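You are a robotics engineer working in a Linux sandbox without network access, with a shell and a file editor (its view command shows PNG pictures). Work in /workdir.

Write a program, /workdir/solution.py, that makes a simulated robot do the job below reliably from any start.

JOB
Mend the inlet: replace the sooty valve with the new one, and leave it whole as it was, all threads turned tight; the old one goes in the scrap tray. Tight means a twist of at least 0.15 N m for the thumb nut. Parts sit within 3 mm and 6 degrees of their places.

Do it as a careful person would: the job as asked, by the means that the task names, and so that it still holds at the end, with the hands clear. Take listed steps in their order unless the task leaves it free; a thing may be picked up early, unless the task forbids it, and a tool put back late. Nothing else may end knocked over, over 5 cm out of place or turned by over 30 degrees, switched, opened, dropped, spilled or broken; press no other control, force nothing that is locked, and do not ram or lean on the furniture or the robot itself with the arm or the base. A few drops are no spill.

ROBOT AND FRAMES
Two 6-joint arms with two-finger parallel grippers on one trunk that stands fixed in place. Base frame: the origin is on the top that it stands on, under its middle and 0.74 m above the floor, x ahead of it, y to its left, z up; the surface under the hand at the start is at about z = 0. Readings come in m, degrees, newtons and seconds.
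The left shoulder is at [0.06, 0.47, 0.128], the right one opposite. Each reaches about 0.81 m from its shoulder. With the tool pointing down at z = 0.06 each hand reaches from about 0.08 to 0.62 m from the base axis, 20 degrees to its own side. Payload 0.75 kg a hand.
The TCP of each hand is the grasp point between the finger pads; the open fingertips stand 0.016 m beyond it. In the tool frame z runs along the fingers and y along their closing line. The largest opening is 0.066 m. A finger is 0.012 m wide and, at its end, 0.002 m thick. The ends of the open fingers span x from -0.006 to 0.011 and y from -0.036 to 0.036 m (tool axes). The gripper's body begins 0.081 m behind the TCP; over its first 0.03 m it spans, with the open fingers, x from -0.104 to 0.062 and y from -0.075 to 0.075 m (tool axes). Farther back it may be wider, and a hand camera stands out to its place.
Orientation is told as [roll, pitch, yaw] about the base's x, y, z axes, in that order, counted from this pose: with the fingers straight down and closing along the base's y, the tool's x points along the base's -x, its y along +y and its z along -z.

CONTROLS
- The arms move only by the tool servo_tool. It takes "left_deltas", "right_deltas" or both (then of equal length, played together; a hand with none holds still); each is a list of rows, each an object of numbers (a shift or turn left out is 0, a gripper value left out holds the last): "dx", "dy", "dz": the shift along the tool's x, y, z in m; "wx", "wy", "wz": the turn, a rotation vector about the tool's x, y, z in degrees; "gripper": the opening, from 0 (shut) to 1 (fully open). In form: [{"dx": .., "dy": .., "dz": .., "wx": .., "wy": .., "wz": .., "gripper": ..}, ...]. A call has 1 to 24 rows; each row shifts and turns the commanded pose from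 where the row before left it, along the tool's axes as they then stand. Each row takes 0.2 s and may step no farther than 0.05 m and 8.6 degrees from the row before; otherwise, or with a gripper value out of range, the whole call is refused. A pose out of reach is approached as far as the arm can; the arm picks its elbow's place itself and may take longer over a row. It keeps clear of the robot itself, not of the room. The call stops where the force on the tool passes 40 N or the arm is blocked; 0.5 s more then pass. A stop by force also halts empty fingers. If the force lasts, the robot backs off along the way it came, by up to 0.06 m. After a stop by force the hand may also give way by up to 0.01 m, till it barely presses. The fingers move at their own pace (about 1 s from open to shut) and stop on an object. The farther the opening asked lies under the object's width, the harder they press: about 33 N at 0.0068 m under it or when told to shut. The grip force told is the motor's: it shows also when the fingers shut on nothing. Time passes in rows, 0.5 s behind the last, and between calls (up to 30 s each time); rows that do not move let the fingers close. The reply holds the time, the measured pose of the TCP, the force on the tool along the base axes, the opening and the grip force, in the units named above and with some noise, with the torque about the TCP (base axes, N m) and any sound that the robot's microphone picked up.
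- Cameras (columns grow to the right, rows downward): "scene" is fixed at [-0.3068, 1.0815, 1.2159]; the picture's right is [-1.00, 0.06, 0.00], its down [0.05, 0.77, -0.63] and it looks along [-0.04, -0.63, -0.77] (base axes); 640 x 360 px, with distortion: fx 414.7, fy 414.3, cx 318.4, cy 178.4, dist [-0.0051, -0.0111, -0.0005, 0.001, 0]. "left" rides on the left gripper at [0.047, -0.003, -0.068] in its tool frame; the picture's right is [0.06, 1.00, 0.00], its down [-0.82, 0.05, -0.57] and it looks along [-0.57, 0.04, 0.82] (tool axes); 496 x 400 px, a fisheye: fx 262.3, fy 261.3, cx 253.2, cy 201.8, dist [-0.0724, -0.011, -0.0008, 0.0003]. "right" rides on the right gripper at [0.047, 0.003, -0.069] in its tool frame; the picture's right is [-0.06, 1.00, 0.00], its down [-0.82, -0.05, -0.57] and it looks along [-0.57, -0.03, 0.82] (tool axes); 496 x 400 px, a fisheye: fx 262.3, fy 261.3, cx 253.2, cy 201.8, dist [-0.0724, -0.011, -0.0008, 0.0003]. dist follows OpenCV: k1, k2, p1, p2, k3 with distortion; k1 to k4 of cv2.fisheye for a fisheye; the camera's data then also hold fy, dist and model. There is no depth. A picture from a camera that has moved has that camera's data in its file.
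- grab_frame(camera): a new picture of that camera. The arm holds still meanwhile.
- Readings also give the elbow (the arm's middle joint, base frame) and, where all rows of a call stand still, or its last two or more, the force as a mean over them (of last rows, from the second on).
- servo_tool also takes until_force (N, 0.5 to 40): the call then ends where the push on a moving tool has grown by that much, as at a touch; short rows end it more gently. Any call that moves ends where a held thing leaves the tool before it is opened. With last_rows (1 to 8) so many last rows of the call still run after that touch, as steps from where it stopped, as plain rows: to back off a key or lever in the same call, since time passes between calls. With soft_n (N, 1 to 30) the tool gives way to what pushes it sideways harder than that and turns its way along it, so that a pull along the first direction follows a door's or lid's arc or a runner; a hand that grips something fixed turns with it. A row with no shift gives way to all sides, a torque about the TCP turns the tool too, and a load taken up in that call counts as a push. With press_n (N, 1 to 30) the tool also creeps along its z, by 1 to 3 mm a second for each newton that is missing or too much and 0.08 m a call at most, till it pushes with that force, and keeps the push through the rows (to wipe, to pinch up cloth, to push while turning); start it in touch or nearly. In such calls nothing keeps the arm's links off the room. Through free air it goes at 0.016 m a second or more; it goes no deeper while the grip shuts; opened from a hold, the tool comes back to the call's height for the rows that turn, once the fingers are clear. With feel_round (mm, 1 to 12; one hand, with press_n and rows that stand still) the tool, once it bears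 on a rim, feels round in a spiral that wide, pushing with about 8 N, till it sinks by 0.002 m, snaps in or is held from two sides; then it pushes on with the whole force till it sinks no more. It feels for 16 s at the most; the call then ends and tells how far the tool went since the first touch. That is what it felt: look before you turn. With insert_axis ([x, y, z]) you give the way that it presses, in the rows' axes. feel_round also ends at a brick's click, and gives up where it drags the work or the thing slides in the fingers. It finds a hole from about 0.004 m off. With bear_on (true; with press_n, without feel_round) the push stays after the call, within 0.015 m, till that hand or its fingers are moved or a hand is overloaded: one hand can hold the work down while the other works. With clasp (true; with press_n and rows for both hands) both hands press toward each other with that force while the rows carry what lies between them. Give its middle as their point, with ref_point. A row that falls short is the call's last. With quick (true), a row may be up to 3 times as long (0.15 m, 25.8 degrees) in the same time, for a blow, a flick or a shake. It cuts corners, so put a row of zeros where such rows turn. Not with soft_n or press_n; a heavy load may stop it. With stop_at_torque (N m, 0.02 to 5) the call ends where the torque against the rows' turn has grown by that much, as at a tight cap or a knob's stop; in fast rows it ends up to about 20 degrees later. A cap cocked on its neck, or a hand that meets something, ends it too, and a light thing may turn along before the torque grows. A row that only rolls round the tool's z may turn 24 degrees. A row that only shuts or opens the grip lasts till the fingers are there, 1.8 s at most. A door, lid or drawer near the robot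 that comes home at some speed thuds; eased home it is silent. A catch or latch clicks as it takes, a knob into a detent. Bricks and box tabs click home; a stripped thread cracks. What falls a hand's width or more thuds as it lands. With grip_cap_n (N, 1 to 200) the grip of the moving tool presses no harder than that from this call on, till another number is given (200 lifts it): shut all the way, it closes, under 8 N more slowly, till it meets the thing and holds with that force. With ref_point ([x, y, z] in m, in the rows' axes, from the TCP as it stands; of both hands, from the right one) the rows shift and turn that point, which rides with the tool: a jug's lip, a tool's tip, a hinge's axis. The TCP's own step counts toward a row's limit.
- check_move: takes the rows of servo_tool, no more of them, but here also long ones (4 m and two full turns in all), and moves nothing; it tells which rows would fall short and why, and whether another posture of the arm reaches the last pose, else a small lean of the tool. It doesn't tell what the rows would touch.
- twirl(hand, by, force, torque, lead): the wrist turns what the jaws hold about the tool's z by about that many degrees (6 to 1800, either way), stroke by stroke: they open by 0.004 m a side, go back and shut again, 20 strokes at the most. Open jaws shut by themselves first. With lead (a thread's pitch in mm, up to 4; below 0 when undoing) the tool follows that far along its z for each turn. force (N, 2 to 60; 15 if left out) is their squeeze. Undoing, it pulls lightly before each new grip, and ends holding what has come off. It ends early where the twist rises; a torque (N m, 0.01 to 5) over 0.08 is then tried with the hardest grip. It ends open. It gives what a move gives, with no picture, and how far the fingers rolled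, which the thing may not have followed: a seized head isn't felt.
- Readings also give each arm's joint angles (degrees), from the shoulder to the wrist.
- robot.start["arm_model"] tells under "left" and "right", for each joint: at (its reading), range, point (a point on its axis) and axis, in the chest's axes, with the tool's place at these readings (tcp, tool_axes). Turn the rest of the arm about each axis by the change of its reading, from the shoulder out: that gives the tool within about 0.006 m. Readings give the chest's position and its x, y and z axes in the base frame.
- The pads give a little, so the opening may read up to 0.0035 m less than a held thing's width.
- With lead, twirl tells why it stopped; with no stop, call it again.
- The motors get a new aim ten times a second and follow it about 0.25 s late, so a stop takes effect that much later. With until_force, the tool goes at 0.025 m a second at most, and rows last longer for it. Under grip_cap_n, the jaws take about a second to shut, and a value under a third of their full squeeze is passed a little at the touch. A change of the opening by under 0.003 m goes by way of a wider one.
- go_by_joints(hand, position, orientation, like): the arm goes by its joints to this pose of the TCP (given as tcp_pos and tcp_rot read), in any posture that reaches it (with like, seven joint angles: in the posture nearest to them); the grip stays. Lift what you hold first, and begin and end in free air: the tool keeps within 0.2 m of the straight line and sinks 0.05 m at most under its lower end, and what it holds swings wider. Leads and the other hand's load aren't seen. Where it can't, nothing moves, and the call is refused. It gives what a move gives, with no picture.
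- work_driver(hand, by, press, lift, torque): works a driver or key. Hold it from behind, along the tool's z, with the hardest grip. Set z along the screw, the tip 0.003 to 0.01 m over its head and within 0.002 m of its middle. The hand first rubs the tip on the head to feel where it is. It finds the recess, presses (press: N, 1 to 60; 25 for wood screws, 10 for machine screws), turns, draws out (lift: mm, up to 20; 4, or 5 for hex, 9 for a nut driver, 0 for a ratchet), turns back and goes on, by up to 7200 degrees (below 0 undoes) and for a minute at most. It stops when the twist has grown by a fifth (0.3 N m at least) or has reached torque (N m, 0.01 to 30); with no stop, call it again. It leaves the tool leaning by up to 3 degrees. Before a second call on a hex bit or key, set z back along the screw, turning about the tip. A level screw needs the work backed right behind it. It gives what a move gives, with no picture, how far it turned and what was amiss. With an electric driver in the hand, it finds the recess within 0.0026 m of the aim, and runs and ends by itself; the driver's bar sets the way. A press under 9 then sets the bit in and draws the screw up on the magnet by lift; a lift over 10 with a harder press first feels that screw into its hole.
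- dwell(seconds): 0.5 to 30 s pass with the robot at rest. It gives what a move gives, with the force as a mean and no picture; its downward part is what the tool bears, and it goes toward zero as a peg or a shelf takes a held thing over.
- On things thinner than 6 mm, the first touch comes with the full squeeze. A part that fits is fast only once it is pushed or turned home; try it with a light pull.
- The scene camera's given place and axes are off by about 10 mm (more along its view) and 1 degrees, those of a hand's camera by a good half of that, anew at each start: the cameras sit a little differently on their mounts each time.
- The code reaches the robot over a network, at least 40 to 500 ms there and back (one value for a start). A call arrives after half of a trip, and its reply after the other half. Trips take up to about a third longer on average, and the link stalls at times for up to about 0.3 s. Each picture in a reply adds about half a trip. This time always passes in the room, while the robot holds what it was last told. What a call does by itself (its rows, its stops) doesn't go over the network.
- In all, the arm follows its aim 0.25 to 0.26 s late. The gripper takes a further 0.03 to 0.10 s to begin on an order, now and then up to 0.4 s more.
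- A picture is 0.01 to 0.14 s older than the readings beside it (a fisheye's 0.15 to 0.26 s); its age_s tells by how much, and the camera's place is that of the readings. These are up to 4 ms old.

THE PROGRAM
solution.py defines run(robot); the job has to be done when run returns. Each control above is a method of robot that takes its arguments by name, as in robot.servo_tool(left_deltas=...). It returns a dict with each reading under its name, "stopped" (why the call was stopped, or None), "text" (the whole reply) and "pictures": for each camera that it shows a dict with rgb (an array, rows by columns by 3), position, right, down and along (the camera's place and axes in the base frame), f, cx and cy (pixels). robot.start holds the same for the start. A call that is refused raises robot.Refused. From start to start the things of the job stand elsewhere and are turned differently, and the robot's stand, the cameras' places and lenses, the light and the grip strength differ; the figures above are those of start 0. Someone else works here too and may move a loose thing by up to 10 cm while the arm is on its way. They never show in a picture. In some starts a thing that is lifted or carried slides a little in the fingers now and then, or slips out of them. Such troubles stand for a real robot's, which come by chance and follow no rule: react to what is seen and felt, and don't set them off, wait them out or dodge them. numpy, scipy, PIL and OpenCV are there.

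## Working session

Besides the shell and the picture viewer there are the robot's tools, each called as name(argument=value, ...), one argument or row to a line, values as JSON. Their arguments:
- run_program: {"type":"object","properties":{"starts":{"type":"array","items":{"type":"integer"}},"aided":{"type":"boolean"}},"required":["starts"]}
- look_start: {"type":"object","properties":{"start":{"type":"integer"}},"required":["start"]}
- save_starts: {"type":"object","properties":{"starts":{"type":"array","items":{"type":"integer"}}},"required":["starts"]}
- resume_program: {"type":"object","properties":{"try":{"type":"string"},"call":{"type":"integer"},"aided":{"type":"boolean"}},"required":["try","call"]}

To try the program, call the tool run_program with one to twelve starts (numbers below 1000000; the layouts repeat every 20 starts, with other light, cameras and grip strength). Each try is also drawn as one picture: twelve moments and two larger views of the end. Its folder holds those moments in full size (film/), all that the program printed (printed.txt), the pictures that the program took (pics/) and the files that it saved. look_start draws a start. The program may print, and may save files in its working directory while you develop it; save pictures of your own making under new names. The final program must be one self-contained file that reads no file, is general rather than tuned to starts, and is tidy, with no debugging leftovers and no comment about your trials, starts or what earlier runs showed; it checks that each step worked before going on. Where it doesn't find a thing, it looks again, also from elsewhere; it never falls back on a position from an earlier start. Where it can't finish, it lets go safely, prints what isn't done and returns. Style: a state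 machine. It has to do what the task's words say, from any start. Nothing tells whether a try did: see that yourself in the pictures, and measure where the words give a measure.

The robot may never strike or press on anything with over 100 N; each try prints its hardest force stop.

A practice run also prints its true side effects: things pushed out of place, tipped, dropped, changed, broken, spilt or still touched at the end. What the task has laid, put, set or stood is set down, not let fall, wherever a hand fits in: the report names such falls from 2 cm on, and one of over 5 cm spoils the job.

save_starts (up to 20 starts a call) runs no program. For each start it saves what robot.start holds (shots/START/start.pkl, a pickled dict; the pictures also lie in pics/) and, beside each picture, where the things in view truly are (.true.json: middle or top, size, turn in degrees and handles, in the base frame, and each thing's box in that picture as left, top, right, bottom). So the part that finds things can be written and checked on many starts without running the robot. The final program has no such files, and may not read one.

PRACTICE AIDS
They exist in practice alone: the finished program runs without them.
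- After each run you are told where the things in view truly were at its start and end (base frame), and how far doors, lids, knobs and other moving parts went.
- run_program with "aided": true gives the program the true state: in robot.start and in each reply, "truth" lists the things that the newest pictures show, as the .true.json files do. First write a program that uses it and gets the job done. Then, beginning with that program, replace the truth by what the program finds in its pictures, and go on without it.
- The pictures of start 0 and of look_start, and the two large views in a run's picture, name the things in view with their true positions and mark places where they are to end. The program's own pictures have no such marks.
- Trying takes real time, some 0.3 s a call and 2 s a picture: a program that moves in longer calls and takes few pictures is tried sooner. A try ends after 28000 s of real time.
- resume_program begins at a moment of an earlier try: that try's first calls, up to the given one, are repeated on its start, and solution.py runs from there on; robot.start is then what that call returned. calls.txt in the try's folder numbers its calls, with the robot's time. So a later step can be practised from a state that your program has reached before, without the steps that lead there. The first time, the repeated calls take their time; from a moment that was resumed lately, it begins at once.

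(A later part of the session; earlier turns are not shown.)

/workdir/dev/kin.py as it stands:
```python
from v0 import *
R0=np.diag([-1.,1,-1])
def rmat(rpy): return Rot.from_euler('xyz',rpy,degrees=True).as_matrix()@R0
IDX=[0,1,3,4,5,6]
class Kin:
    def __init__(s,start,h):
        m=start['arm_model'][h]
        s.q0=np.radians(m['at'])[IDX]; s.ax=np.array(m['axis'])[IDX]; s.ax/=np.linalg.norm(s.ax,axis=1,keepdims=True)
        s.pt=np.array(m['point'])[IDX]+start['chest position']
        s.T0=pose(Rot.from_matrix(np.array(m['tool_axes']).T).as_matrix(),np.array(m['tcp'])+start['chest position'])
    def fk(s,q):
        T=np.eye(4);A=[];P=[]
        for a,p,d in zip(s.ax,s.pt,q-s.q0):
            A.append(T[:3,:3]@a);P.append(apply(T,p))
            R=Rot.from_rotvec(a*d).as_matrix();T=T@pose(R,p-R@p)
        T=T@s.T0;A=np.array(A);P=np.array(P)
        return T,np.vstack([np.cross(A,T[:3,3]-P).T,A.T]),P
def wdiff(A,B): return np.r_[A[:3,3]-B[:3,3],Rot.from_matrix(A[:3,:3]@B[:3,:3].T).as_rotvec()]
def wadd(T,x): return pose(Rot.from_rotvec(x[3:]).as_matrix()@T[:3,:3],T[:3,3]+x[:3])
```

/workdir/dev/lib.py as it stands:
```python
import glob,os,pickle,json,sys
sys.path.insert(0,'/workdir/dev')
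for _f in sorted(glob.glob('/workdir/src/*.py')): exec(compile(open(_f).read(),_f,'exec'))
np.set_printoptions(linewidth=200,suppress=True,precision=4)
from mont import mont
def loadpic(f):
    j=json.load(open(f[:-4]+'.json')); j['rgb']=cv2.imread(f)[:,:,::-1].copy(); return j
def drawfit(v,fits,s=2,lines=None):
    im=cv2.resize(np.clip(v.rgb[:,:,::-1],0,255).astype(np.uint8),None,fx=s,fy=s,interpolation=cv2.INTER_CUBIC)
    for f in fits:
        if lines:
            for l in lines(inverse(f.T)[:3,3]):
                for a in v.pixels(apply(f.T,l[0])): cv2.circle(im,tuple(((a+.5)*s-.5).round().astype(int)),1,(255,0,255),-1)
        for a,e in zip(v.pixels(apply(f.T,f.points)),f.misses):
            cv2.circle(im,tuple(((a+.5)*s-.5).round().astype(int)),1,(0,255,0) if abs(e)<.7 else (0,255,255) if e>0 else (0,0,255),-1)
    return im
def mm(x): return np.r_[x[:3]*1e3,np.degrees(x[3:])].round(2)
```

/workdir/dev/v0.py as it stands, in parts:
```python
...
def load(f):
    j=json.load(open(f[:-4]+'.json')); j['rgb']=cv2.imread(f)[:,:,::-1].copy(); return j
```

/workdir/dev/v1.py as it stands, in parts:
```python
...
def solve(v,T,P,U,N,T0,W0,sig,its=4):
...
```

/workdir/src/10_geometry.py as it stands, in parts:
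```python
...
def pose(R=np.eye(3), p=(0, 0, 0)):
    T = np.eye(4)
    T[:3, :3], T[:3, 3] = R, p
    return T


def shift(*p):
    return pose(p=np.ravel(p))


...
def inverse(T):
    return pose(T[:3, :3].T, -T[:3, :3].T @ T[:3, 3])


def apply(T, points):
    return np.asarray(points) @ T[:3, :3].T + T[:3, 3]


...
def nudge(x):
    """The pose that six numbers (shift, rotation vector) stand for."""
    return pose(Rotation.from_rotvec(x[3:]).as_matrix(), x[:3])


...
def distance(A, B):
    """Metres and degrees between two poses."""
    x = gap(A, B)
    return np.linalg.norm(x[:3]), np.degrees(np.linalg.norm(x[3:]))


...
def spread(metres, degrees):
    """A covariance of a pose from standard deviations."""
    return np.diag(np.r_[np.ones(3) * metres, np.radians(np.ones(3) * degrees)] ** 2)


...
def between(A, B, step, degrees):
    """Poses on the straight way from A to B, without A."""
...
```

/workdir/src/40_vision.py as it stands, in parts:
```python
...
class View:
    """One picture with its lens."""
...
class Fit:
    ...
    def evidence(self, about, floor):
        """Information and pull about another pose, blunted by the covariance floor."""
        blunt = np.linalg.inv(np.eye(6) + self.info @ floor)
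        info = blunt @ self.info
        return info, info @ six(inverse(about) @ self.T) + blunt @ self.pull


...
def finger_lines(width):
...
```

```bash
cd /workdir && ls runs/002_start0 runs/002_start0/pics | head -80; cat runs/002_start0/calls.txt | head -30; cat shots/0/pics/000_scene.true.json | head -c 5000; cat dev/ba2.py
```

```text
runs/002_start0:
calls.txt
film
film.png
pics
printed.txt
solution.py

runs/002_start0/pics:
000_left.json
000_left.png
000_right.json
000_right.png
000_scene.json
000_scene.png
004_right.json
004_right.png
006_right.json
006_right.png
009_right.json
009_right.png
011_right.json
011_right.png
013_right.json
013_right.png
015_right.json
015_right.png
017_right.json
017_right.png
020_right.json
020_right.png
022_right.json
022_right.png
024_right.json
024_right.png
026_right.json
026_right.png
029_right.json
029_right.png
031_right.json
031_right.png
033_right.json
033_right.png
036_right.json
036_right.png
038_right.json
038_right.png
040_right.json
040_right.png
043_right.json
043_right.png
045_right.json
045_right.png
047_right.json
047_right.png
049_right.json
049_right.png
1 1.4 s servo_tool
2 2.2 s servo_tool
3 2.9 s servo_tool
4 3.0 s grab_frame
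5 4.2 s servo_tool
6 4.2 s grab_frame
7 5.4 s servo_tool
8 5.5 s grab_frame
9 6.8 s servo_tool
10 6.9 s grab_frame
11 7.9 s servo_tool
12 7.9 s grab_frame
13 8.7 s servo_tool
14 8.8 s grab_frame
15 10.4 s servo_tool
16 10.4 s grab_frame
17 11.4 s servo_tool
18 11.5 s grab_frame
19 12.5 s servo_tool
20 12.5 s grab_frame
21 13.5 s servo_tool
22 13.6 s grab_frame
23 15.0 s servo_tool
24 15.0 s grab_frame
25 16.5 s servo_tool
26 16.6 s grab_frame
27 18.8 s servo_tool
28 18.8 s grab_frame
29 20.4 s servo_tool
30 20.4 s grab_frame
{"time_s": 0.0, "things": [{"name": "new valve", "centre": [0.248, 0.078, 0.03], "size": [0.1, 0.046, 0.033], "yaw": -173.0, "tilt": 5, "foot_top_z": [0.009, 0.051], "box": [141, 176, 168, 190]}, {"name": "inlet manifold", "centre": [0.245, -0.08, 0.13], "size": [0.1, 0.075, 0.039], "yaw": -90.0, "tilt": 0, "foot_top_z": [0.111, 0.149], "box": [145, 130, 167, 150]}, {"name": "thumb nut", "centre": [0.26, -0.042, 0.135], "size": [0.022, 0.022, 0.036], "yaw": -90.0, "tilt": 0, "foot_top_z": [0.117, 0.153], "box": [145, 138, 153, 148]}, {"name": "thumb nut", "centre": [0.26, -0.118, 0.135], "size": [0.022, 0.022, 0.036], "yaw": -90.0, "tilt": 0, "foot_top_z": [0.117, 0.153], "box": [150, 123, 157, 132]}, {"name": "sooty valve", "centre": [0.26, -0.08, 0.094], "size": [0.1, 0.046, 0.033], "yaw": -90.0, "tilt": 0, "foot_top_z": [0.078, 0.111], "box": [146, 140, 160, 151]}, {"name": "scrap tray", "top": [0.21, -0.255, 0.016], "size": [0.144, 0.104], "yaw": -90.0}, {"name": "scrap tray", "centre": [0.21, -0.255, 0.027], "size": [0.15, 0.11, 0.03], "yaw": -90.0, "tilt": 0, "foot_top_z": [0.012, 0.042], "box": [164, 110, 196, 140]}, {"name": "inlet housing", "centre": [0.26, -0.08, 0.07], "size": [0.14, 0.124, 0.115], "yaw": -90.0, "tilt": 0, "foot_top_z": [0.012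, 0.127], "box": [141, 139, 179, 172]}, {"name": "reed valve board", "centre": [0.26, -0.08, 0.021], "size": [0.52, 0.24, 0.042], "yaw": -90.0, "tilt": 0, "foot_top_z": [0.0, 0.042], "box": [115, 113, 200, 215]}, {"name": "reed valve leaflet", "centre": [0.517, -0.046, 0.133], "size": [0.42, 0.193, 0.265], "yaw": -91.0, "tilt": 0, "foot_top_z": [0.0, 0.265], "box": [24, 83, 132, 214]}, {"name": "workshop manual", "centre": [0.505, -0.48, 0.009], "size": [0.15, 0.21, 0.018], "yaw": -84.0, "tilt": 0, "foot_top_z": [0.0, 0.018], "box": [98, 84, 149, 112]}]}import sys; sys.path.insert(0,'dev')
from kin import *
from v1 import *
from mont import mont
np.set_printoptions(linewidth=200,suppress=True)
log=pickle.load(open(glob.glob('runs/004*')[0]+'/log.pkl','rb'))
def nominal(h):
    s=1 if h=='left' else -1
    R=np.array([[.0595*s,.998,0],[-.817,.049*s,-.5745],[-.5742,.034*s,.818]]).T
    return pose(Rot.from_matrix(R).as_matrix(),(.047,-.003*s,-.069))
views=[(('0',l['h']),V(l['pic']),l['o'][l['h']+'_grip_width']) for l in log if 'pic' in l]
for s in range(1,20):
    st=pickle.load(open(f'shots/{s}/start.pkl','rb'))
    for h in('left','right'): views.append(((str(s),h),V(st['pictures'][h]),st[h+'_grip_width']))
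keys=sorted({k for k,_,_ in views},key=lambda k:(int(k[0]),k[1]))
# lines: endpoints (mm), outward dir
LN=np.array([[[9,0,16],[.6,0,16]],[[-.5,.2,12.5],[-22.5,5.8,-50]],[[9.3,2.2,14],[17,22,-32]],[[27,14,-42],[27,22,-42]]])*1e-3
OUT=np.array([[0,-1,1],[-1,-1,0],[1,1,.5],[1,0,1.]])
NS=[5,20,20,5]
def edges(LN,w):
    P=[];D=[];O=[];I=[]
    for sg in(1,-1):
        for k,(l,o,n) in enumerate(zip(LN,OUT,NS)):
            t=(np.arange(n)+1)/(n+1);m=np.array([1,sg,1])
            P.append((l[0]+t[:,None]*(l[1]-l[0])+[0,w/2,0])*m);D.append(np.tile((l[1]-l[0])*m/np.linalg.norm(l[1]-l[0]),(n,1)));O.append(np.tile(o*m,(n,1)));I+=[k]*n
    return np.vstack(P),np.vstack(D),np.vstack(O),np.array(I)
dark=lambda c:c.sum(-1)<260
W=np.array([-.33,-.33,-.33])
def meas(v,T,LN,w,reach,use):
    P,D,O,I=edges(LN,w);m=np.isin(I,use)
    Pg,U,N=find_edges(v,T,(P[m],D[m],O[m]),W,dark,anyc,reach)
    idx=np.array([np.argmin(abs(P-p).sum(1)) for p in Pg],int)
    return idx,U,N
mount={k:np.zeros(6) for k in keys}
mount['0','right']=np.r_[-.0012,-.0014,-.0096,0,0,0]+np.r_[nominal('right')[:3,:3].T@[0,0,.0017],0,0,0]
mount['0','left']=np.r_[.004,0,-.002,0,0,0]
# initial knuckle / outer from picture 0,2,4 by hand
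def zz(X,Y,ox,oy): return np.array([(X-ox+.5)/2-.5,130+(Y-oy+.5)/2-.5])
hand={2:[(0,-1,[(250,137),(140,198)],0,0),(0,1,[(790,117),(905,171)],0,0),(2,-1,[(1300,141),(1190,202)],992,0),(2,1,[(1720,130),(1820,180)],992,0),(4,-1,[(420,671),(320,742)],0,540),(4,1,[(620,672),(715,729)],0,540)],
3:[(0,-1,[(75,207),(110,209)],0,0),(2,-1,[(1130,211),(1160,212)],992,0),(2,1,[(1860,186),(1885,181)],992,0),(4,-1,[(255,754),(290,756)],0,540),(4,1,[(730,739),(765,735)],0,540)]}
T=inv(nominal('right')@twist(mount['0','right']))
for k,ob in hand.items():
    def r(x):
        l=x.reshape(2,3);o=[]
        for i,sg,pts,ox,oy in ob:
            _,v,w=views[i];t=np.linspace(-.5,1.5,400)[:,None]
            u=v.px(apply(T,(l[0]+t*(l[1]-l[0])+[0,w/2,0])*[1,sg,1]))
            for p in pts:
                q=zz(*p,ox,oy);j=min(np.linalg.norm(u-q,axis=1).argmin(),398);d=u[j+1]-u[j];o.append((d[0]*(q-u[j])[1]-d[1]*(q-u[j])[0])/np.linalg.norm(d))
        return np.r_[o,(x-LN[k].ravel())/.01]
    s=least_squares(r,LN[k].ravel(),x_scale=1e-3);LN[k]=s.x.reshape(2,3);print(k,LN[k]*1e3,s.fun.round(1))
W0=np.diag(1/np.array([.01]*3+[.01]*3)**2)
def fitm(k,v,w,T,sched):
    T0=inv(nominal(k[1]))
    for reach,sig in sched:
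        idx,U,N=meas(v,T,LN,w,reach,(0,1,2,3));P=edges(LN,w)[0][idx]
        T,A,r=solve(v,T,P,U,N,T0,W0,sig)
    return T,(abs(r)<1).sum()
done=set()
for k,v,w in views:
    if k in done or k==('0','right'): continue
    done.add(k)
    best=max((fitm(k,v,w,inv(nominal(k[1])@twist(np.r_[0,0,dz,0,0,0])),((30,10),(15,5),(8,2),(4,1))) for dz in(-.012,0,.012)),key=lambda a:a[1])
    mount[k]=untwist(inv(nominal(k[1]))@inv(best[0]))
from scipy.sparse import lil_matrix

def resv(k,v,w,L,m,me):
    idx,U,N=me
    return ((v.px(apply(inv(nominal(k[1])@twist(m)),edges(L,w)[0][idx]))-U)*N).sum(1)
LN[3]=np.array([[28.5,14,-47],[28.5,22,-47]])*1e-3
L0=LN.copy(); dw=np.zeros(len(views))
for it in range(10):
    ms=[meas(v,inv(nominal(k[1])@twist(mount[k])),LN,w+dw[i],[14,10,8,6,4,3,3,3,3,3][it],(0,1,2,3)) for i,(k,v,w) in enumerate(views)]
    n=24+6*len(keys)+len(views);A=np.zeros((n,n));b=np.zeros(n);sig=[4,3,2,1.5,1,.7,.5,.5,.5,.5][it];allr=[]
    for i,((k,v,w),me) in enumerate(zip(views,ms)):
        ki=keys.index(k);cols=np.r_[np.arange(24),24+6*ki+np.arange(6),24+6*len(keys)+i]
        x=np.r_[LN.ravel(),mount[k],dw[i]]
        f=lambda x:resv(k,v,w+x[30],x[:24].reshape(4,2,3),x[24:30],me)
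        r=f(x);J=np.stack([(f(x+1e-6*e)-r)/1e-6 for e in np.eye(31)],1);wt=1/(1+(r/sig)**2)**2/.4**2*(4 if i<12 else 1)
        A[np.ix_(cols,cols)]+=J.T@(wt[:,None]*J);b[cols]-=J.T@(wt*r);allr.append(r)
    x=np.r_[LN.ravel()-L0.ravel(),np.ravel([mount[k] for k in keys]),dw]
    pw=1/np.r_[[.006]*24,np.tile([.004,.004,.006,.007,.007,.007],len(keys)),[.0002]*len(views)]**2
    A+=np.diag(pw);b-=pw*x
    d=np.linalg.solve(A,b);LN=LN+d[:24].reshape(4,2,3);dw+=d[24+6*len(keys):]
    for j,k in enumerate(keys): mount[k]=mount[k]+d[24+6*j:30+6*j]
print(np.median(abs(np.concatenate(allr))),(LN*1e3).round(2).tolist(),(dw[:12]*1e3).round(2))
X=np.array([mount[k] for k in keys])*np.r_[[1e3]*3,[57.3]*3]
print(X.mean(0).round(2),X.std(0).round(2));print(X[:8].round(1));print([len(m[0]) for m in ms])
ims=[]
for i in(2,4,15,30):
    k,v,w=views[i];idx,U,N=ms[i];ims.append(draw(v,inv(nominal(k[1])@twist(mount[k])),[(edges(LN,w)[0][idx],U,N)],1.6))
mont(ims,'tmp/m.png',2,crop=(0,200,800,640))
pickle.dump((LN,mount),open('tmp/fing.pkl','wb'))
```

View /workdir/start0/pics/000_scene.png

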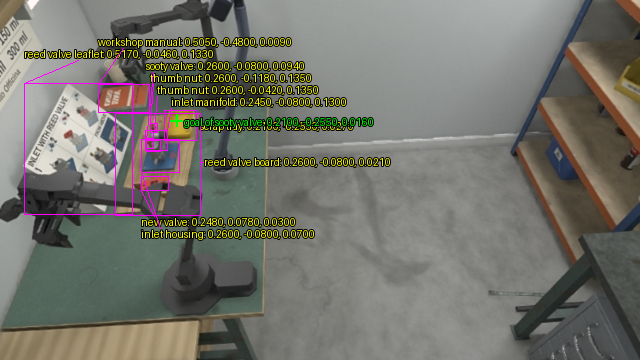

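```bash
cd /workdir && ls runs/002_start0/pics/*.png | xargs -n1 basename | tr '\n' ' '; python3 dev/mont.py 002 17-49 -c 4 -s 1
```

```text
000_left.png 000_right.png 000_scene.png 004_right.png 006_right.png 009_right.png 011_right.png 013_right.png 015_right.png 017_right.png 020_right.png 022_right.png 024_right.png 026_right.png 029_right.png 031_right.png 033_right.png 036_right.png 038_right.png 040_right.png 043_right.png 045_right.png 047_right.png 049_right.png 
```

View /workdir/tmp/m.png

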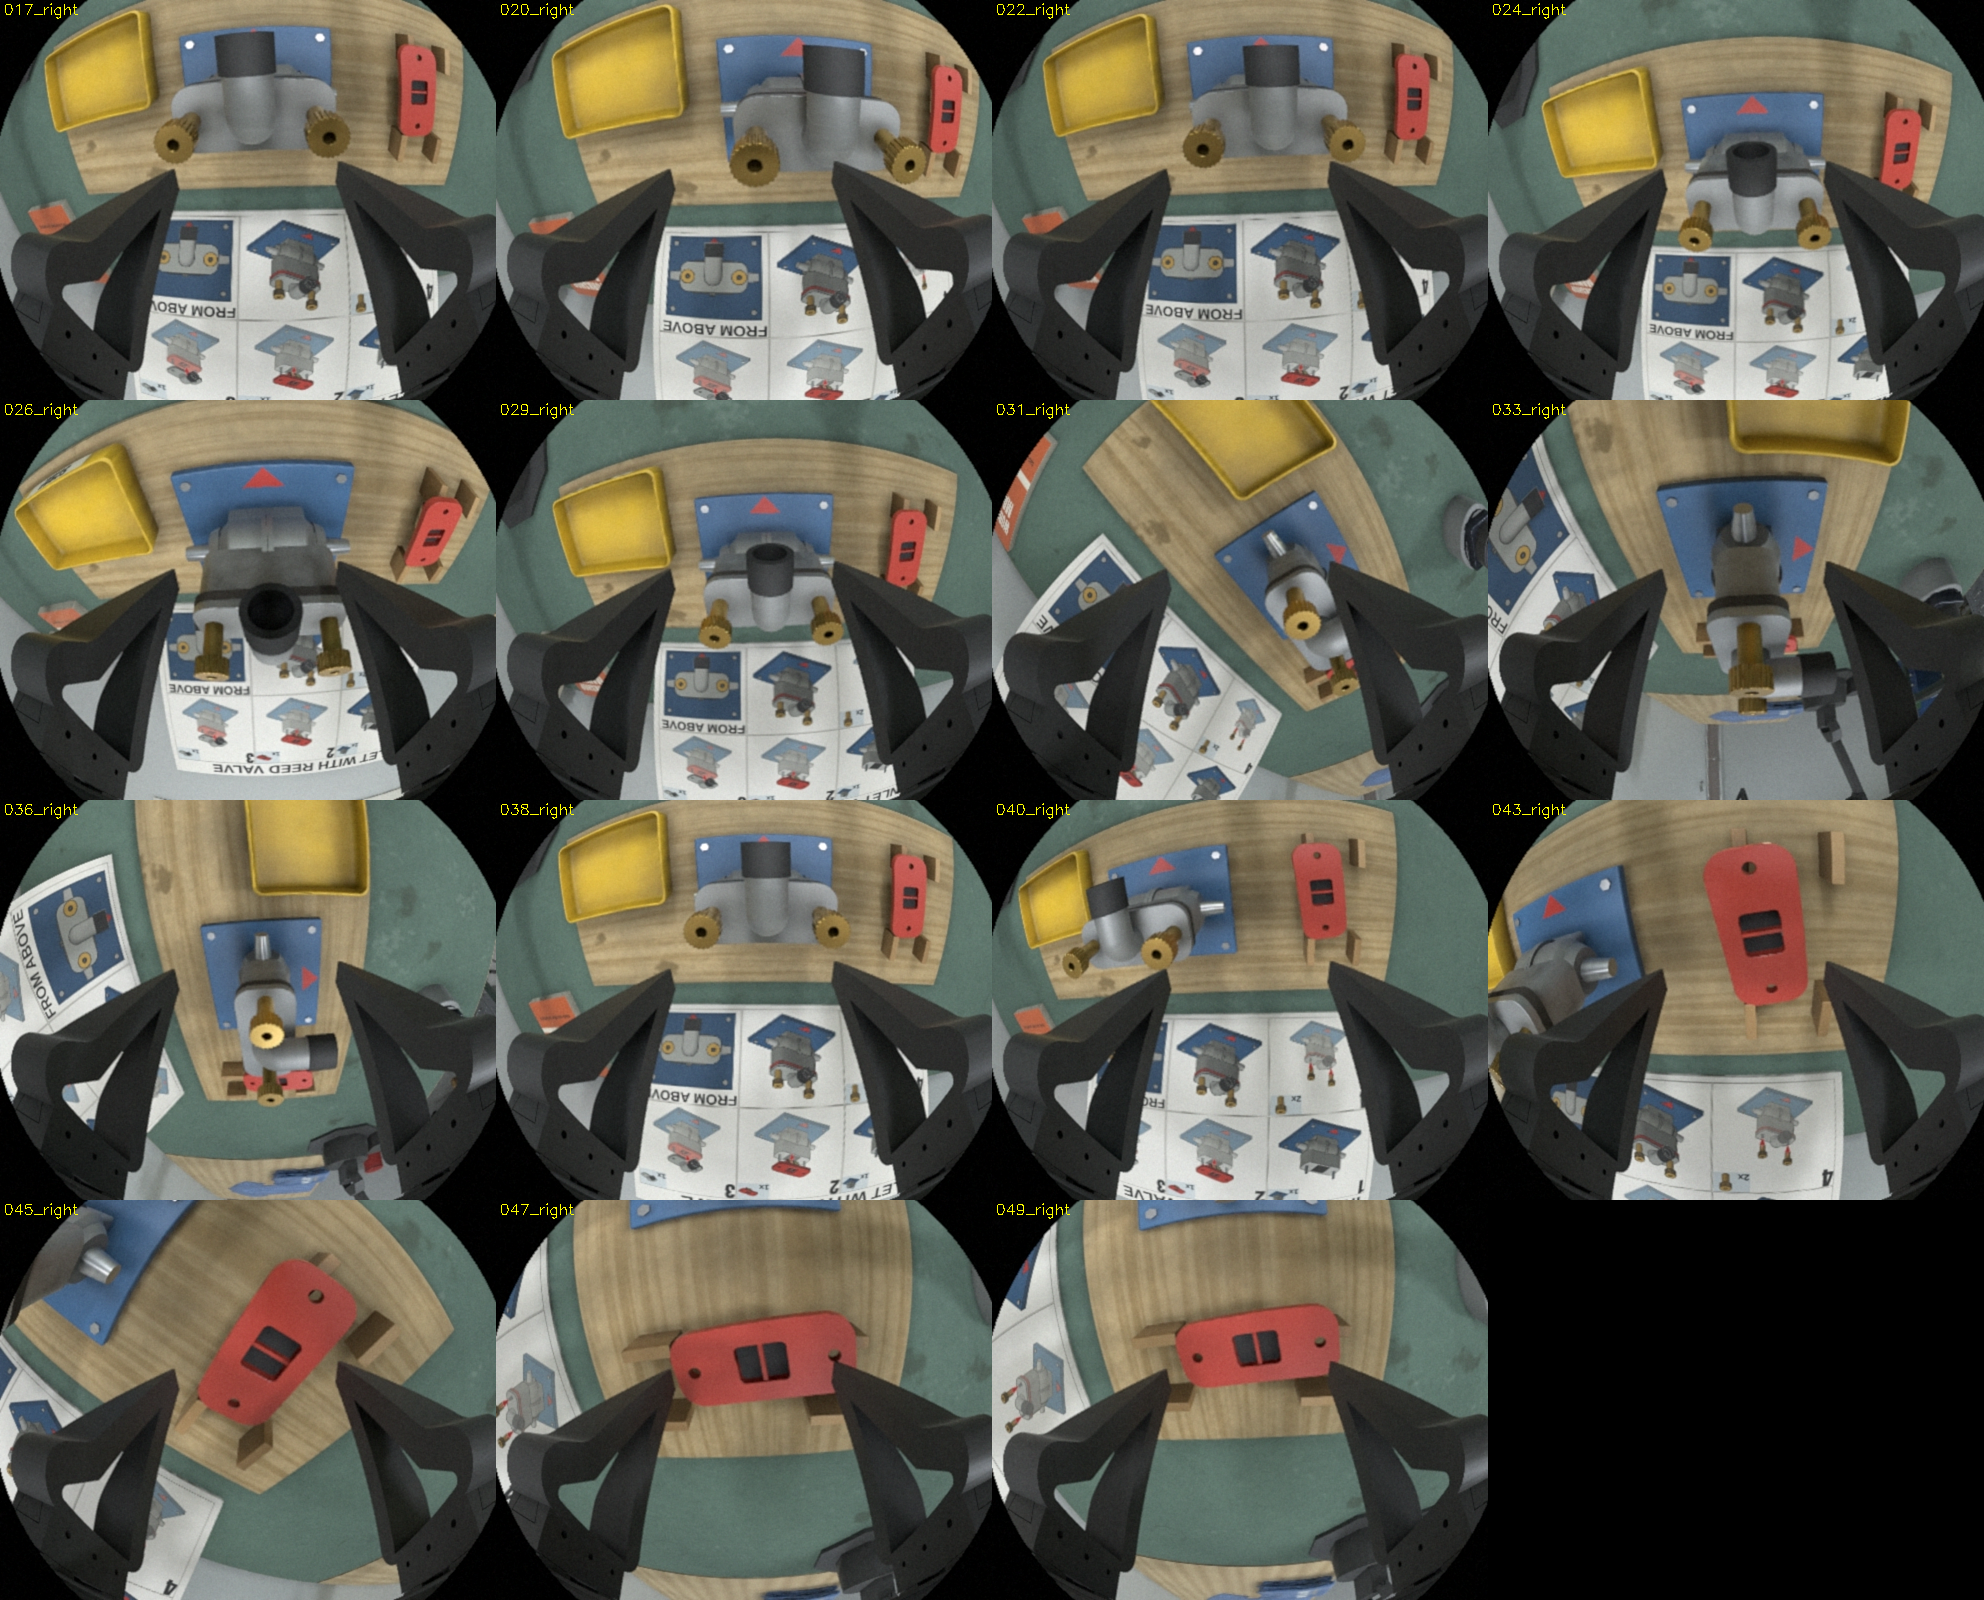

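```bash
cd /workdir && python3 -c "
import pickle
st=pickle.load(open('shots/0/start.pkl','rb'))
for h in ('left','right'):
    for k,v in st['arm_model'][h].items(): print(h,k,v)
print([k for k in st])
print({k:v for k,v in st['pictures']['left'].items() if k!='rgb'})
for s in range(20):
    st=pickle.load(open(f'shots/{s}/start.pkl','rb'))
    print(s,st['left_tcp_pos'],st['left_tcp_rot'],st['right_tcp_pos'],st['right_tcp_rot'],st['arm_model']['left']['point'][1],st['arm_model']['left']['at'])
"; df -h /workdir | tail -1; cat solution.py
```

```text
left at [0.14, -19.15, 0.0, 91.03, -0.15, 108.89, -0.23]
left range [[-175.0, 175.0], [-104.0, 70.0], [0.0, 0.0], [2.0, 178.0], [-175.0, 175.0], [-105.0, 126.0], [-175.0, 175.0]]
left point [[0.06, 0.47, -0.048], [0.06, 0.47, 0.0], [0.06, 0.47, 0.0], [0.0178, 0.4701, 0.303], [0.2079, 0.4696, 0.3652], [0.3029, 0.4694, 0.3963], [0.3016, 0.4697, 0.2916]]
left axis [[0.0, 0.0, -1.0], [0.0025, 1.0, 0.0], [0.0, 0.0, 0.0], [0.0025, 1.0, 0.0], [-0.9504, 0.0024, -0.3111], [0.0017, 1.0, 0.0024], [0.0133, -0.0025, 0.9999]]
left slides [False, False, False, False, False, False, False]
left tcp [0.3004, 0.4699, 0.1966]
left tool_axes [[-0.9999, 0.0048, 0.0125], [0.0049, 1.0, 0.0024], [-0.0125, 0.0025, -0.9999]]
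right at [49.07, -4.06, 0.0, 80.75, 0.06, 104.12, 48.83]
right range [[-175.0, 175.0], [-104.0, 70.0], [0.0, 0.0], [2.0, 178.0], [-175.0, 175.0], [-105.0, 126.0], [-175.0, 175.0]]
right point [[0.06, -0.47, -0.048], [0.06, -0.47, 0.0], [0.06, -0.47, 0.0], [0.085, -0.4412, 0.3035], [0.2125, -0.2941, 0.3495], [0.2763, -0.2206, 0.3726], [0.2752, -0.2217, 0.2678]]
right axis [[0.0, 0.0, 1.0], [-0.7555, 0.6552, 0.0], [0.0, 0.0, 0.0], [-0.7555, 0.6552, 0.0], [0.6376, 0.7352, 0.2302], [-0.7556, 0.655, 0.001], [-0.01, -0.0099, -0.9999]]
right slides [False, False, False, False, False, False, False]
right tcp [0.2744, -0.2226, 0.1728]
right tool_axes [[-1.0, -0.0035, 0.0092], [-0.0036, 0.9999, -0.0099], [-0.0092, -0.0099, -0.9999]]
['stopped', 'text', 'time', 'left_tcp_pos', 'left_tcp_rot', 'left_force', 'left_moment', 'left_grip_width', 'left_grasp_force', 'left_joint angles', 'left_elbow', 'right_tcp_pos', 'right_tcp_rot', 'right_force', 'right_moment', 'right_grip_width', 'right_grasp_force', 'right_joint angles', 'right_elbow', 'chest position', 'chest axes', 'pictures', 'arm_model']
{'position': array([0.2544, 0.4669, 0.3945]), 'right': array([-0.0547,  0.9985,  0.0026]), 'down': array([0.824 , 0.0436, 0.5648]), 'along': array([ 0.5639,  0.033 , -0.8252]), 'f': 262.3, 'cx': 253.2, 'cy': 201.8, 'fy': 261.3, 'dist': array([-0.0724, -0.011 , -0.0008,  0.0003]), 'model': 'fisheye', 'age_s': 0.162}
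0 [0.3005, 0.47, 0.3247] [0.1, 0.7, -0.3] [0.2745, -0.2227, 0.3009] [-0.6, 0.5, 0.2] [0.06, 0.47, 0.0] [0.14, -19.15, 0.0, 91.03, -0.15, 108.89, -0.23]
1 [0.2609, 0.1238, 0.2998] [0.8, 0.4, -0.3] [0.2819, -0.0641, 0.2998] [-0.8, 0.4, 0.2] [0.06, 0.47, 0.0] [59.86, 11.23, 0.0, 61.51, -0.01, 108.14, 59.53]
2 [0.2809, 0.0662, 0.2991] [0.8, 0.5, -0.2] [0.3092, -0.1709, 0.3001] [-0.7, 0.5, 0.2] [0.06, 0.47, 0.0] [61.31, 28.72, 0.0, 34.26, 0.04, 118.0, 61.05]
3 [0.3053, 0.178, 0.3005] [0.6, 0.6, -0.2] [0.2648, -0.1142, 0.2998] [-0.8, 0.3, 0.1] [0.06, 0.47, 0.0] [49.97, 6.96, 0.0, 67.24, 0.08, 106.64, 49.7]
4 [0.2626, 0.1211, 0.2997] [0.8, 0.4, -0.2] [0.2832, -0.0576, 0.2993] [-0.8, 0.4, 0.2] [0.06, 0.47, 0.0] [59.87, 11.98, 0.0, 60.47, 0.0, 108.46, 59.6]
5 [0.2806, 0.0675, 0.2995] [0.8, 0.5, -0.3] [0.2625, -0.12, 0.2999] [-0.7, 0.4, 0.3] [0.06, 0.47, 0.0] [61.27, 28.26, 0.0, 34.97, 0.09, 117.7, 60.99]
6 [0.2706, 0.1009, 0.2995] [0.8, 0.4, -0.2] [0.2613, -0.1231, 0.3003] [-0.7, 0.4, 0.2] [0.06, 0.47, 0.0] [60.28, 17.33, 0.0, 52.67, 0.0, 110.97, 59.99]
7 [0.2822, 0.0599, 0.2993] [0.8, 0.4, -0.3] [0.2582, -0.1287, 0.3001] [-0.7, 0.5, 0.3] [0.06, 0.47, 0.0] [61.55, 31.66, 0.0, 29.03, -0.02, 120.22, 61.21]
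8 [0.3009, 0.1862, 0.3006] [0.7, 0.5, -0.1] [0.268, -0.1079, 0.2997] [-0.7, 0.5, 0.3] [0.06, 0.47, 0.0] [49.68, 5.07, 0.0, 69.73, 0.0, 106.07, 49.54]
9 [0.2731, 0.0928, 0.2994] [0.8, 0.5, -0.3] [0.2651, -0.1126, 0.3] [-0.7, 0.2, 0.2] [0.06, 0.47, 0.0] [60.53, 19.63, 0.0, 49.15, 0.01, 112.2, 60.14]
10 [0.2601, 0.1257, 0.3] [0.8, 0.4, -0.2] [0.2699, -0.1023, 0.2996] [-0.8, 0.4, 0.2] [0.06, 0.47, 0.0] [59.84, 10.82, 0.0, 62.05, 0.03, 108.02, 59.58]
11 [0.2812, 0.0654, 0.2996] [0.8, 0.5, -0.1] [0.3079, -0.173, 0.3001] [-0.7, 0.5, 0.3] [0.06, 0.47, 0.0] [61.3, 29.16, 0.0, 33.43, 0.13, 118.36, 61.16]
12 [0.2822, 0.0604, 0.2997] [0.7, 0.4, -0.4] [0.3191, -0.2695, 0.3008] [-0.4, 0.7, 0.1] [0.06, 0.47, 0.0] [61.52, 31.34, 0.0, 29.53, 0.03, 119.97, 61.13]
13 [0.2612, 0.1234, 0.2999] [0.8, 0.4, -0.2] [0.2699, -0.1025, 0.2996] [-0.8, 0.4, 0.4] [0.06, 0.47, 0.0] [59.88, 11.39, 0.0, 61.33, 0.0, 108.21, 59.65]
14 [0.2739, 0.0922, 0.2998] [0.8, 0.4, -0.2] [0.3104, -0.168, 0.3] [-0.7, 0.6, 0.3] [0.06, 0.47, 0.0] [60.52, 19.95, 0.0, 48.56, 0.02, 112.37, 60.24]
15 [0.2739, 0.0906, 0.2997] [0.7, 0.5, -0.3] [0.3, -0.1872, 0.3007] [-0.6, 0.5, 0.2] [0.06, 0.47, 0.0] [60.57, 20.28, 0.0, 48.09, 0.08, 112.53, 60.25]
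16 [0.2574, 0.1303, 0.2999] [0.7, 0.4, -0.1] [0.2741, -0.0912, 0.3001] [-0.8, 0.3, 0.4] [0.06, 0.47, 0.0] [59.81, 9.54, 0.0, 63.86, 0.08, 107.41, 59.66]
17 [0.2831, 0.0552, 0.2999] [0.7, 0.4, -0.3] [0.3102, -0.1688, 0.3006] [-0.5, 0.5, 0.3] [0.06, 0.47, 0.0] [61.71, 34.39, 0.0, 23.95, 0.06, 122.52, 61.37]
18 [0.2551, 0.1353, 0.3001] [0.8, 0.4, -0.2] [0.2762, -0.0837, 0.2994] [-0.8, 0.5, 0.4] [0.06, 0.47, 0.0] [59.73, 8.35, 0.0, 65.48, 0.04, 107.08, 59.46]
19 [0.2587, 0.1288, 0.3] [0.7, 0.5, -0.2] [0.2774, -0.0815, 0.2997] [-0.8, 0.4, 0.3] [0.06, 0.47, 0.0] [59.75, 9.99, 0.0, 63.21, 0.09, 107.69, 59.54]
/dev/vda        252G  1.6G   80G   2% /
import numpy as np, pickle, time
from scipy.spatial.transform import Rotation as Rot
R0=np.diag([-1.,1,-1])
def rmat(rpy): return Rot.from_euler('xyz',rpy,degrees=True).as_matrix()@R0
def rpy(R): return Rot.from_matrix(R@R0).as_euler('xyz',degrees=True)
class Rig:
    def __init__(s,robot):
        s.r=robot; s.last=robot.start; s.cmd={h:s.pose(h) for h in ('left','right')}
    def pose(s,h): return np.array(s.last[h+'_tcp_pos']),rmat(s.last[h+'_tcp_rot'])
    def call(s,name,**k):
        o=getattr(s.r,name)(**k)
        if 'time' in o and 'left_tcp_pos' in o: s.last=o
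        return o
    def rows(s,h,p,R,step=0.04,ang=8,grip=None,frm=None):
        p0,Ra=frm if frm is not None else s.cmd[h]
        rv=Rot.from_matrix(Ra.T@R).as_rotvec()
        n=max(1,int(np.ceil(max(np.linalg.norm(p-p0)/step,np.degrees(np.linalg.norm(rv))/ang))))
        out=[]
        for i in range(n):
            Ri=Ra@Rot.from_rotvec(rv*i/n).as_matrix()
            d=Ri.T@(p-p0)/n; w=np.degrees(rv)/n
            r=dict(dx=d[0],dy=d[1],dz=d[2],wx=w[0],wy=w[1],wz=w[2])
            if grip is not None: r['gripper']=grip
            out.append({k:float(v) for k,v in r.items()})
        return out
    def go(s,h,p,R,**k):
        p=np.array(p,float)
        rows=s.rows(h,p,R,frm=s.pose(h),**k)
        for i in range(0,len(rows),24):
            o=s.call('servo_tool',**{h+'_deltas':rows[i:i+24]})
        q,Q=s.pose(h)
        print('go',h,p.round(4),rpy(R).round(1),'->',q,rpy(Q).round(1),o['stopped'],o[h+'_force'],o['time'],list(o.get('pictures',{})))
        return o
def run(robot):
    g=Rig(robot); log=[]
    tr=[t for t in robot.start['truth'] if t['name']=='inlet housing'][0]['centre']
    def step(h,p,R,still=0,pic=True,**k):
        p=np.array(p,float)
        rows=g.rows(h,p,R,**k)+[{}]*still
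        o=g.call('servo_tool',**{h+'_deltas':rows}); g.cmd[h]=(p,R)
        rec=dict(h=h,cmd=(p,R),o={k:v for k,v in o.items() if k not in('pictures','truth')})
        if pic: rec['pic']=robot.grab_frame(camera=h)['pictures'][h]
        log.append(rec)
    h='right'; c=np.array([0.3,-0.08,0.2]); R=rmat([0,-20,0])
    for w in [1,.75,.5,.25,0,.5,1]:
        step(h,c,R,grip=w,still=6); print(w,g.last['right_grip_width'],g.last['right_grasp_force'])
    step(h,[0.25,-0.35,0.25],rmat([0,0,0]),pic=False)
    h='left'; c=np.array([0.3,0.03,0.2])
    for w in [1,.75,.5,.25,0]:
        step(h,c,R,grip=w,still=6); print(w,g.last['left_grip_width'],g.last['left_grasp_force'])
    o=robot.check_move(left_deltas=[dict(dx=0.25,dz=0.1),dict(dy=-0.3)]); print({k:v for k,v in o.items() if k not in ('truth','pictures')})
    o=robot.check_move(left_deltas=[dict(dx=0.01)]); print({k:v for k,v in o.items() if k not in ('truth','pictures')})
    pickle.dump(log,open('log.pkl','wb'))
```

```bash
cd /workdir && cat > src/50_arm.py <<'EOF'
# ------------------------------------------------------------------ the arms

UPPER_ARM, FOREARM, HAND_LENGTH, ELBOW_SET = 0.30594, 0.3, 0.2, np.radians(11.31)
JOINT_LOW, JOINT_HIGH = np.radians([[-170, -100, 30, -170, 8, -170], [170, 67, 170, 170, 123, 170]])
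FULL_OPENING = 0.066


def about(axis, a):
    c, s = np.cos(a), np.sin(a)
    return np.array([[c, -s, 0], [s, c, 0], [0, 0, 1]] if axis is Z else [[c, 0, s], [0, 1, 0], [-s, 0, c]])


class Linkage:
    """Waist, shoulder, elbow and a three-axis wrist, in the base frame."""

    def __init__(self, shoulder):
        self.shoulder = shoulder

    def links(self, q):
        """The tool's pose, the elbow, the wrist and the joints' axes."""
        waist = about(Z, q[0])
        forearm = waist @ about(Y, q[1] + q[2])
        rolled = forearm @ about(Z, q[3])
        R = rolled @ about(Y, q[4]) @ about(Z, q[5])
        elbow = self.shoulder + UPPER_ARM * waist @ about(Y, q[1] + ELBOW_SET)[:, 2]
        wrist = elbow + FOREARM * forearm[:, 2]
        axes = np.array([Z, waist[:, 1], waist[:, 1], forearm[:, 2], rolled[:, 1], R[:, 2]])
        return pose(R, wrist + HAND_LENGTH * R[:, 2]), elbow, wrist, axes

    def tool(self, q):
        return self.links(q)[0]

    def weights(self, q):
        """Roughly the moments of the arm's weight at its joints, in N m."""
        T, elbow, wrist, axes = self.links(q)
        places, loads = np.array([elbow, wrist, apply(T, -0.11 * Z)]), np.array([9.0, 6.0, 8.0])
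        pivots = [self.shoulder, self.shoulder, elbow, wrist, wrist, wrist]
        borne = loads * (np.arange(3) >= np.array([0, 0, 1, 2, 2, 2])[:, None])
        return (axes * np.cross(borne @ places - borne.sum(1)[:, None] * pivots, -Z)).sum(1)

    def joints(self, T):
        """The joint angles for a tool pose; out of reach, the arm points at it."""
        x, y, z = T[:3, 3] - HAND_LENGTH * T[:3, 2] - self.shoulder
        span = x * x + y * y + z * z
        bend = np.arccos(np.clip((span - UPPER_ARM ** 2 - FOREARM ** 2) / (2 * UPPER_ARM * FOREARM), -1, 1))
        upper = np.arctan2(np.hypot(x, y), z) - np.arctan2(FOREARM * np.sin(bend), UPPER_ARM + FOREARM * np.cos(bend))
        M = (about(Z, np.arctan2(y, x)) @ about(Y, upper + bend)).T @ T[:3, :3]
        return np.array([np.arctan2(y, x), upper - ELBOW_SET, bend + ELBOW_SET, np.arctan2(M[1, 2], M[0, 2]),
                         np.arccos(np.clip(M[2, 2], -1, 1)), np.arctan2(M[2, 1], -M[2, 0])])


def within_limits(q, margin=0.0):
    return bool(((q > JOINT_LOW + np.radians(margin)) & (q < JOINT_HIGH - np.radians(margin))).all())


class Calibration:
    """A Kalman filter of where hand and camera truly are on the bench for given joint readings.

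    Its state: the bench's pose, the joints' offsets, their give under the arm's weight, the camera's seat.
    """

    BENCH, OFFSETS, GIVE, SEAT = slice(0, 6), slice(6, 12), slice(12, 18), slice(18, 24)

    def __init__(self, linkage, side):
        self.linkage, self.bench = linkage, np.eye(4)
        axes = np.array([[0.0595 * side, 0.998, 0], [-0.817, 0.049 * side, -0.5745], [-0.5742, 0.034 * side, 0.818]])
        self.mount = pose(Rotation.from_matrix(axes.T).as_matrix(), (0.047, -0.003 * side, -0.069))
        self.x = np.zeros(24)
        self.cov = np.diag(np.r_[0.02, 0.02, 0.003, np.radians([0.2, 0.2, 4]),
                                 np.radians([0.7, 0.7, 0.7, 1, 1, 1]), np.radians([0, 0.15, 0.3, 1.5, 1.5, 0]),
                                 0.003, 0.003, 0.006, np.radians([0.4, 0.4, 0.4])] ** 2)

    def bent(self, q, x):
        return x[self.OFFSETS] + x[self.GIVE] * self.linkage.weights(q)

    def tool(self, q, x=None):
        x = self.x if x is None else x
        return inverse(self.bench @ nudge(x[self.BENCH])) @ self.linkage.tool(q + self.bent(q, x))

    def seat(self, x=None):
        """The camera's pose in the tool frame."""
        return self.mount @ nudge((self.x if x is None else x)[self.SEAT])

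    def joints(self, T):
        """The readings at which the tool truly has the pose T."""
        q = true = self.linkage.joints(self.bench @ nudge(self.x[self.BENCH]) @ T)
        for _ in range(2):
            q = true - self.bent(q, self.x)
        return q

    def loosen(self, travel):
        """What the model leaves out grows with the way that the joints have gone."""
        self.cov[self.OFFSETS, self.OFFSETS] += np.diag(np.minimum(abs(travel), 1.0)) * np.radians(0.3) ** 2

    def slope(self, function):
        back = inverse(function(self.x))
        return np.array([six(back @ function(self.x + 1e-5 * e)) for e in np.eye(len(self.x))]).T / 1e-5

    def doubt(self, function):
        H = self.slope(function)
        return H @ self.cov @ H.T

    def learn(self, function, fit, floor):
        """Takes in a fit of the pose that function(state) predicts."""
        before = self.x
        for _ in range(3):
            H = self.slope(function)
            info, pull = fit.evidence(function(self.x), floor)
            cov = np.linalg.solve(np.eye(len(H.T)) + self.cov @ H.T @ info @ H, self.cov)
            self.x = before + cov @ H.T @ (pull + info @ H @ (self.x - before))
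        self.cov = (cov + cov.T) / 2


class Arm:
    """One arm, moved to true poses on the bench.

    Friction holds each joint within a band round its aim, so the aim leads the joint by half that band.
    """

    def __init__(self, robot, name):
        self.robot, self.name, self.side = robot, name, 1 if name == "left" else -1
        self.linkage = Linkage(np.add(robot.start["arm_model"][name]["point"][1], robot.start["chest position"]))
        self.calibration = Calibration(self.linkage, self.side)
        self.band = np.radians([0.2, 0.65, 0.45, 0.3, 0.4, 0.35])
        self.sense, self.gains, self.load = np.zeros(6), 1.0, None
        self.q = self.readings(robot.start)
        self.hear(robot.start)
        self.aim = self.q.copy()

    def readings(self, reply):
        return np.radians(reply[self.name + "_joint angles"])[[0, 1, 3, 4, 5, 6]] * (-self.side) ** np.array([1, 0, 0, 1, 0, 1])

    def hear(self, reply):
        before, self.q = self.q, self.readings(reply)
        self.calibration.loosen(self.q - before)
        self.width, self.squeeze = reply[self.name + "_grip_width"], reply[self.name + "_grasp_force"]
        self.stopped = reply["stopped"]
        return reply

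    @property
    def tool(self):
        return self.calibration.tool(self.q)

    @property
    def camera(self):
        return self.tool @ self.calibration.seat()

    def joints(self, T):
        return self.calibration.joints(T)

    def servo(self, rows, **options):
        for i in range(0, len(rows), 24):
            self.hear(self.robot.servo_tool(**{self.name + "_deltas": rows[i:i + 24]}, **options))
            if self.stopped:
                self.aim, self.sense = self.q.copy(), np.zeros(6)
                return False
        return True

    def follow(self, path, touching=False, opening=None):
        """Takes the joints along a path of readings; False if the arm was stopped."""
        start, at, rows, sense = self.q, self.q, [], self.sense
        for q in path:
            going = abs(q - at) > np.radians(0.025)
            self.sense, at = np.where(going, np.sign(q - at), self.sense), np.where(going, q, at)
            aim = np.where(going, q + self.sense * self.band, self.aim)
            before = self.linkage.tool(self.aim)
            for T in between(before, self.linkage.tool(aim), 0.045, 8):
                x, before = six(inverse(before) @ T), T
                rows.append(dict(zip(("dx", "dy", "dz", "wx", "wy", "wz"), np.r_[x[:3], np.degrees(x[3:])].tolist())))
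            self.aim = aim
        if opening is not None:
            rows[0]["gripper"] = min(opening / FULL_OPENING, 1.0)
        if not self.servo(rows + [{}, {}]):
            return False
        if not touching:
            short = (at - self.q) * self.sense
            went = (self.q - start) * self.sense > np.radians(0.02)
            if abs(at - start).max() < np.radians(2):
                turned = (self.sense * sense < 0) & (went | (short > 0))
                self.band = np.clip(self.band + turned * short / 2, np.radians(0.05), np.radians(1.2))
            self.aim = np.where(went, self.q + self.sense * self.band, np.clip(self.aim, self.q - self.band, self.q + self.band))
        return True

    def line(self, goal, step=0.02, start=None):
        """Readings along the straight way to goal, slower toward its end."""
        start = self.tool if start is None else start
        way = between(start, goal, step, 250 * step)
        way[-1:] = between(([start] + way)[-2], goal, step / 2.5, 100 * step)
        return [self.joints(T) for T in way]

    def settle(self, goal, metres=0.0005, degrees=0.4):
        """Creeps up on goal until the readings agree with it."""
        for _ in range(5):
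            if np.less(distance(self.tool, goal), (metres, degrees)).all():
                return True
            if not self.follow(self.line(goal, 0.01)):
                break
        return False

    def grip(self, opening, force=200):
        return self.servo([{"gripper": min(opening / FULL_OPENING, 1.0)}, {}, {}], grip_cap_n=force)

    def picture(self):
        return View(self.robot.grab_frame(camera=self.name)["pictures"][self.name], self.gains)

    def measure_mount(self, view):
        """Finds the camera's seat, and its white balance, from the fingers that it sees."""
        def fingers(x):
            return inverse(self.calibration.seat(x))
        prior, doubt = fingers(self.calibration.x), self.calibration.doubt(fingers) * 4
        fit = max((Fit(view, finger_lines(self.width), prior, doubt, 30, shift(0, 0, z) @ prior)
                   for z in (0, -0.006, 0.006, -0.012, 0.012)), key=lambda fit: fit.score)
        if fit.good < 50:
            return False
        self.calibration.learn(fingers, fit, spread(0.0002, 0.1))
        return True
EOF
cat > dev/t5.py <<'EOF'
from lib import *
import time
class Fake: pass
log=pickle.load(open('runs/003_start0/log.pkl','rb'))
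r=Fake(); r.start=pickle.load(open('shots/0/start.pkl','rb'))
E=[]
for s in range(20):
    r.start=pickle.load(open(f'shots/{s}/start.pkl','rb'))
    for h in('left','right'):
        a=Arm(r,h); T=a.linkage.tool(a.q)
        Tr=pose(Rotation.from_euler('xyz',r.start[h+'_tcp_rot'],degrees=True).as_matrix()@DOWN,r.start[h+'_tcp_pos'])
        t=time.time();ok=a.measure_mount(View(r.start['pictures'][h]))
        E.append(mm(gap(T,Tr)))
        if s<6: print(s,h,E[-1],abs(a.linkage.joints(T)-a.q).max(),ok,mm(a.calibration.x[18:]),mm(np.sqrt(np.diag(a.calibration.cov))[18:]),round(time.time()-t,2),a.linkage.weights(a.q).round(2))
print(np.mean(E,0),np.std(E,0))
EOF
python3 dev/t5.py
```

```text
0 left [ 0.05 -0.19  0.06 -0.01  0.    0.03] 2.220446049250313e-16 True [ 2.77  0.09 -1.03  0.06  0.72 -0.37] [0.36 0.3  0.24 0.16 0.19 0.11] 0.26 [ 0.    3.02  3.98 -0.   -0.01  0.  ]
0 right [-0.29  0.41 -0.34  0.06  0.1   0.12] 2.220446049250313e-16 True [-1.28 -2.09 -8.99  0.01 -0.13 -0.3 ] [0.41 0.33 0.26 0.17 0.2  0.11] 0.21 [ 0.    4.96  4.08 -0.   -0.01 -0.  ]
1 left [ 0.09 -0.52  0.16 -0.11  0.01 -0.1 ] 8.326672684688674e-17 True [-2.96 -1.07  6.06  0.07  0.26  0.03] [0.35 0.28 0.24 0.17 0.19 0.11] 0.27 [ 0.    6.69  4.    0.   -0.01 -0.  ]
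1 right [ 0.27 -0.1  -0.89 -0.08  0.08 -0.  ] 1.2212453270876722e-15 True [-2.86 -4.22 -1.33  0.01 -0.26 -0.38] [0.39 0.3  0.25 0.16 0.2  0.11] 0.25 [ 0.    8.32  3.7   0.   -0.01 -0.  ]
2 left [ 0.35 -0.03 -0.44  0.07 -0.02 -0.1 ] 2.220446049250313e-16 True [ 0.95 -4.21 -1.92 -0.46  0.28 -0.02] [0.39 0.3  0.25 0.16 0.2  0.11] 0.22 [ 0.    8.25  3.73  0.   -0.01 -0.  ]
2 right [ 0.22  0.24 -0.3   0.01  0.08  0.1 ] 2.220446049250313e-16 True [ 3.52  1.29  3.69  0.11  0.26 -0.29] [0.34 0.29 0.24 0.16 0.18 0.11] 0.21 [ 0.    6.43  4.02  0.   -0.01 -0.  ]
3 left [-0.02 -0.93 -0.25 -0.05 -0.01 -0.12] 2.220446049250313e-16 True [-2.03 -4.37  4.81  0.41  0.11  0.07] [0.36 0.28 0.24 0.16 0.19 0.11] 0.21 [ 0.    6.24  4.03  0.   -0.01 -0.  ]
3 right [ 0.31  0.14 -0.    0.06  0.02  0.07] 2.220446049250313e-16 True [ 1.89  2.3  -1.65  0.11 -0.16  0.34] [0.36 0.3  0.25 0.16 0.18 0.11] 0.21 [ 0.    6.94  3.98  0.   -0.01 -0.  ]
4 left [-0.35 -0.55 -0.29  0.06  0.11 -0.1 ] 4.440892098500626e-16 True [0.67 5.14 1.9  0.22 0.39 0.09] [0.34 0.31 0.24 0.17 0.18 0.11] 0.21 [ 0.    6.78  3.99 -0.   -0.01  0.  ]
4 right [-0.12  0.34 -0.27  0.01  0.03  0.1 ] 6.661338147750939e-16 True [-0.21  6.76  8.71 -0.49 -0.09  0.29] [0.32 0.3  0.24 0.16 0.17 0.11] 0.21 [ 0.    8.53  3.61 -0.   -0.01  0.  ]
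5 left [-0.17 -0.76 -0.78  0.03  0.06 -0.04] 4.440892098500626e-16 True [ 8.11 -1.15 -1.69 -0.2   0.09  0.29] [0.37 0.3  0.25 0.16 0.19 0.11] 0.22 [ 0.    8.23  3.74  0.   -0.01 -0.  ]
5 right [ 0.39  0.    0.29  0.01  0.   -0.  ] 2.220446049250313e-16 True [ 2.13  2.36  1.34 -0.31 -0.07  0.15] [0.34 0.29 0.24 0.16 0.18 0.11] 0.21 [ 0.    6.79  3.99  0.   -0.01 -0.  ]
[ 0.0985 -0.0675 -0.3237  0.0032  0.0448 -0.0055] [0.2333 0.4385 0.3207 0.0533 0.0365 0.0727]
```

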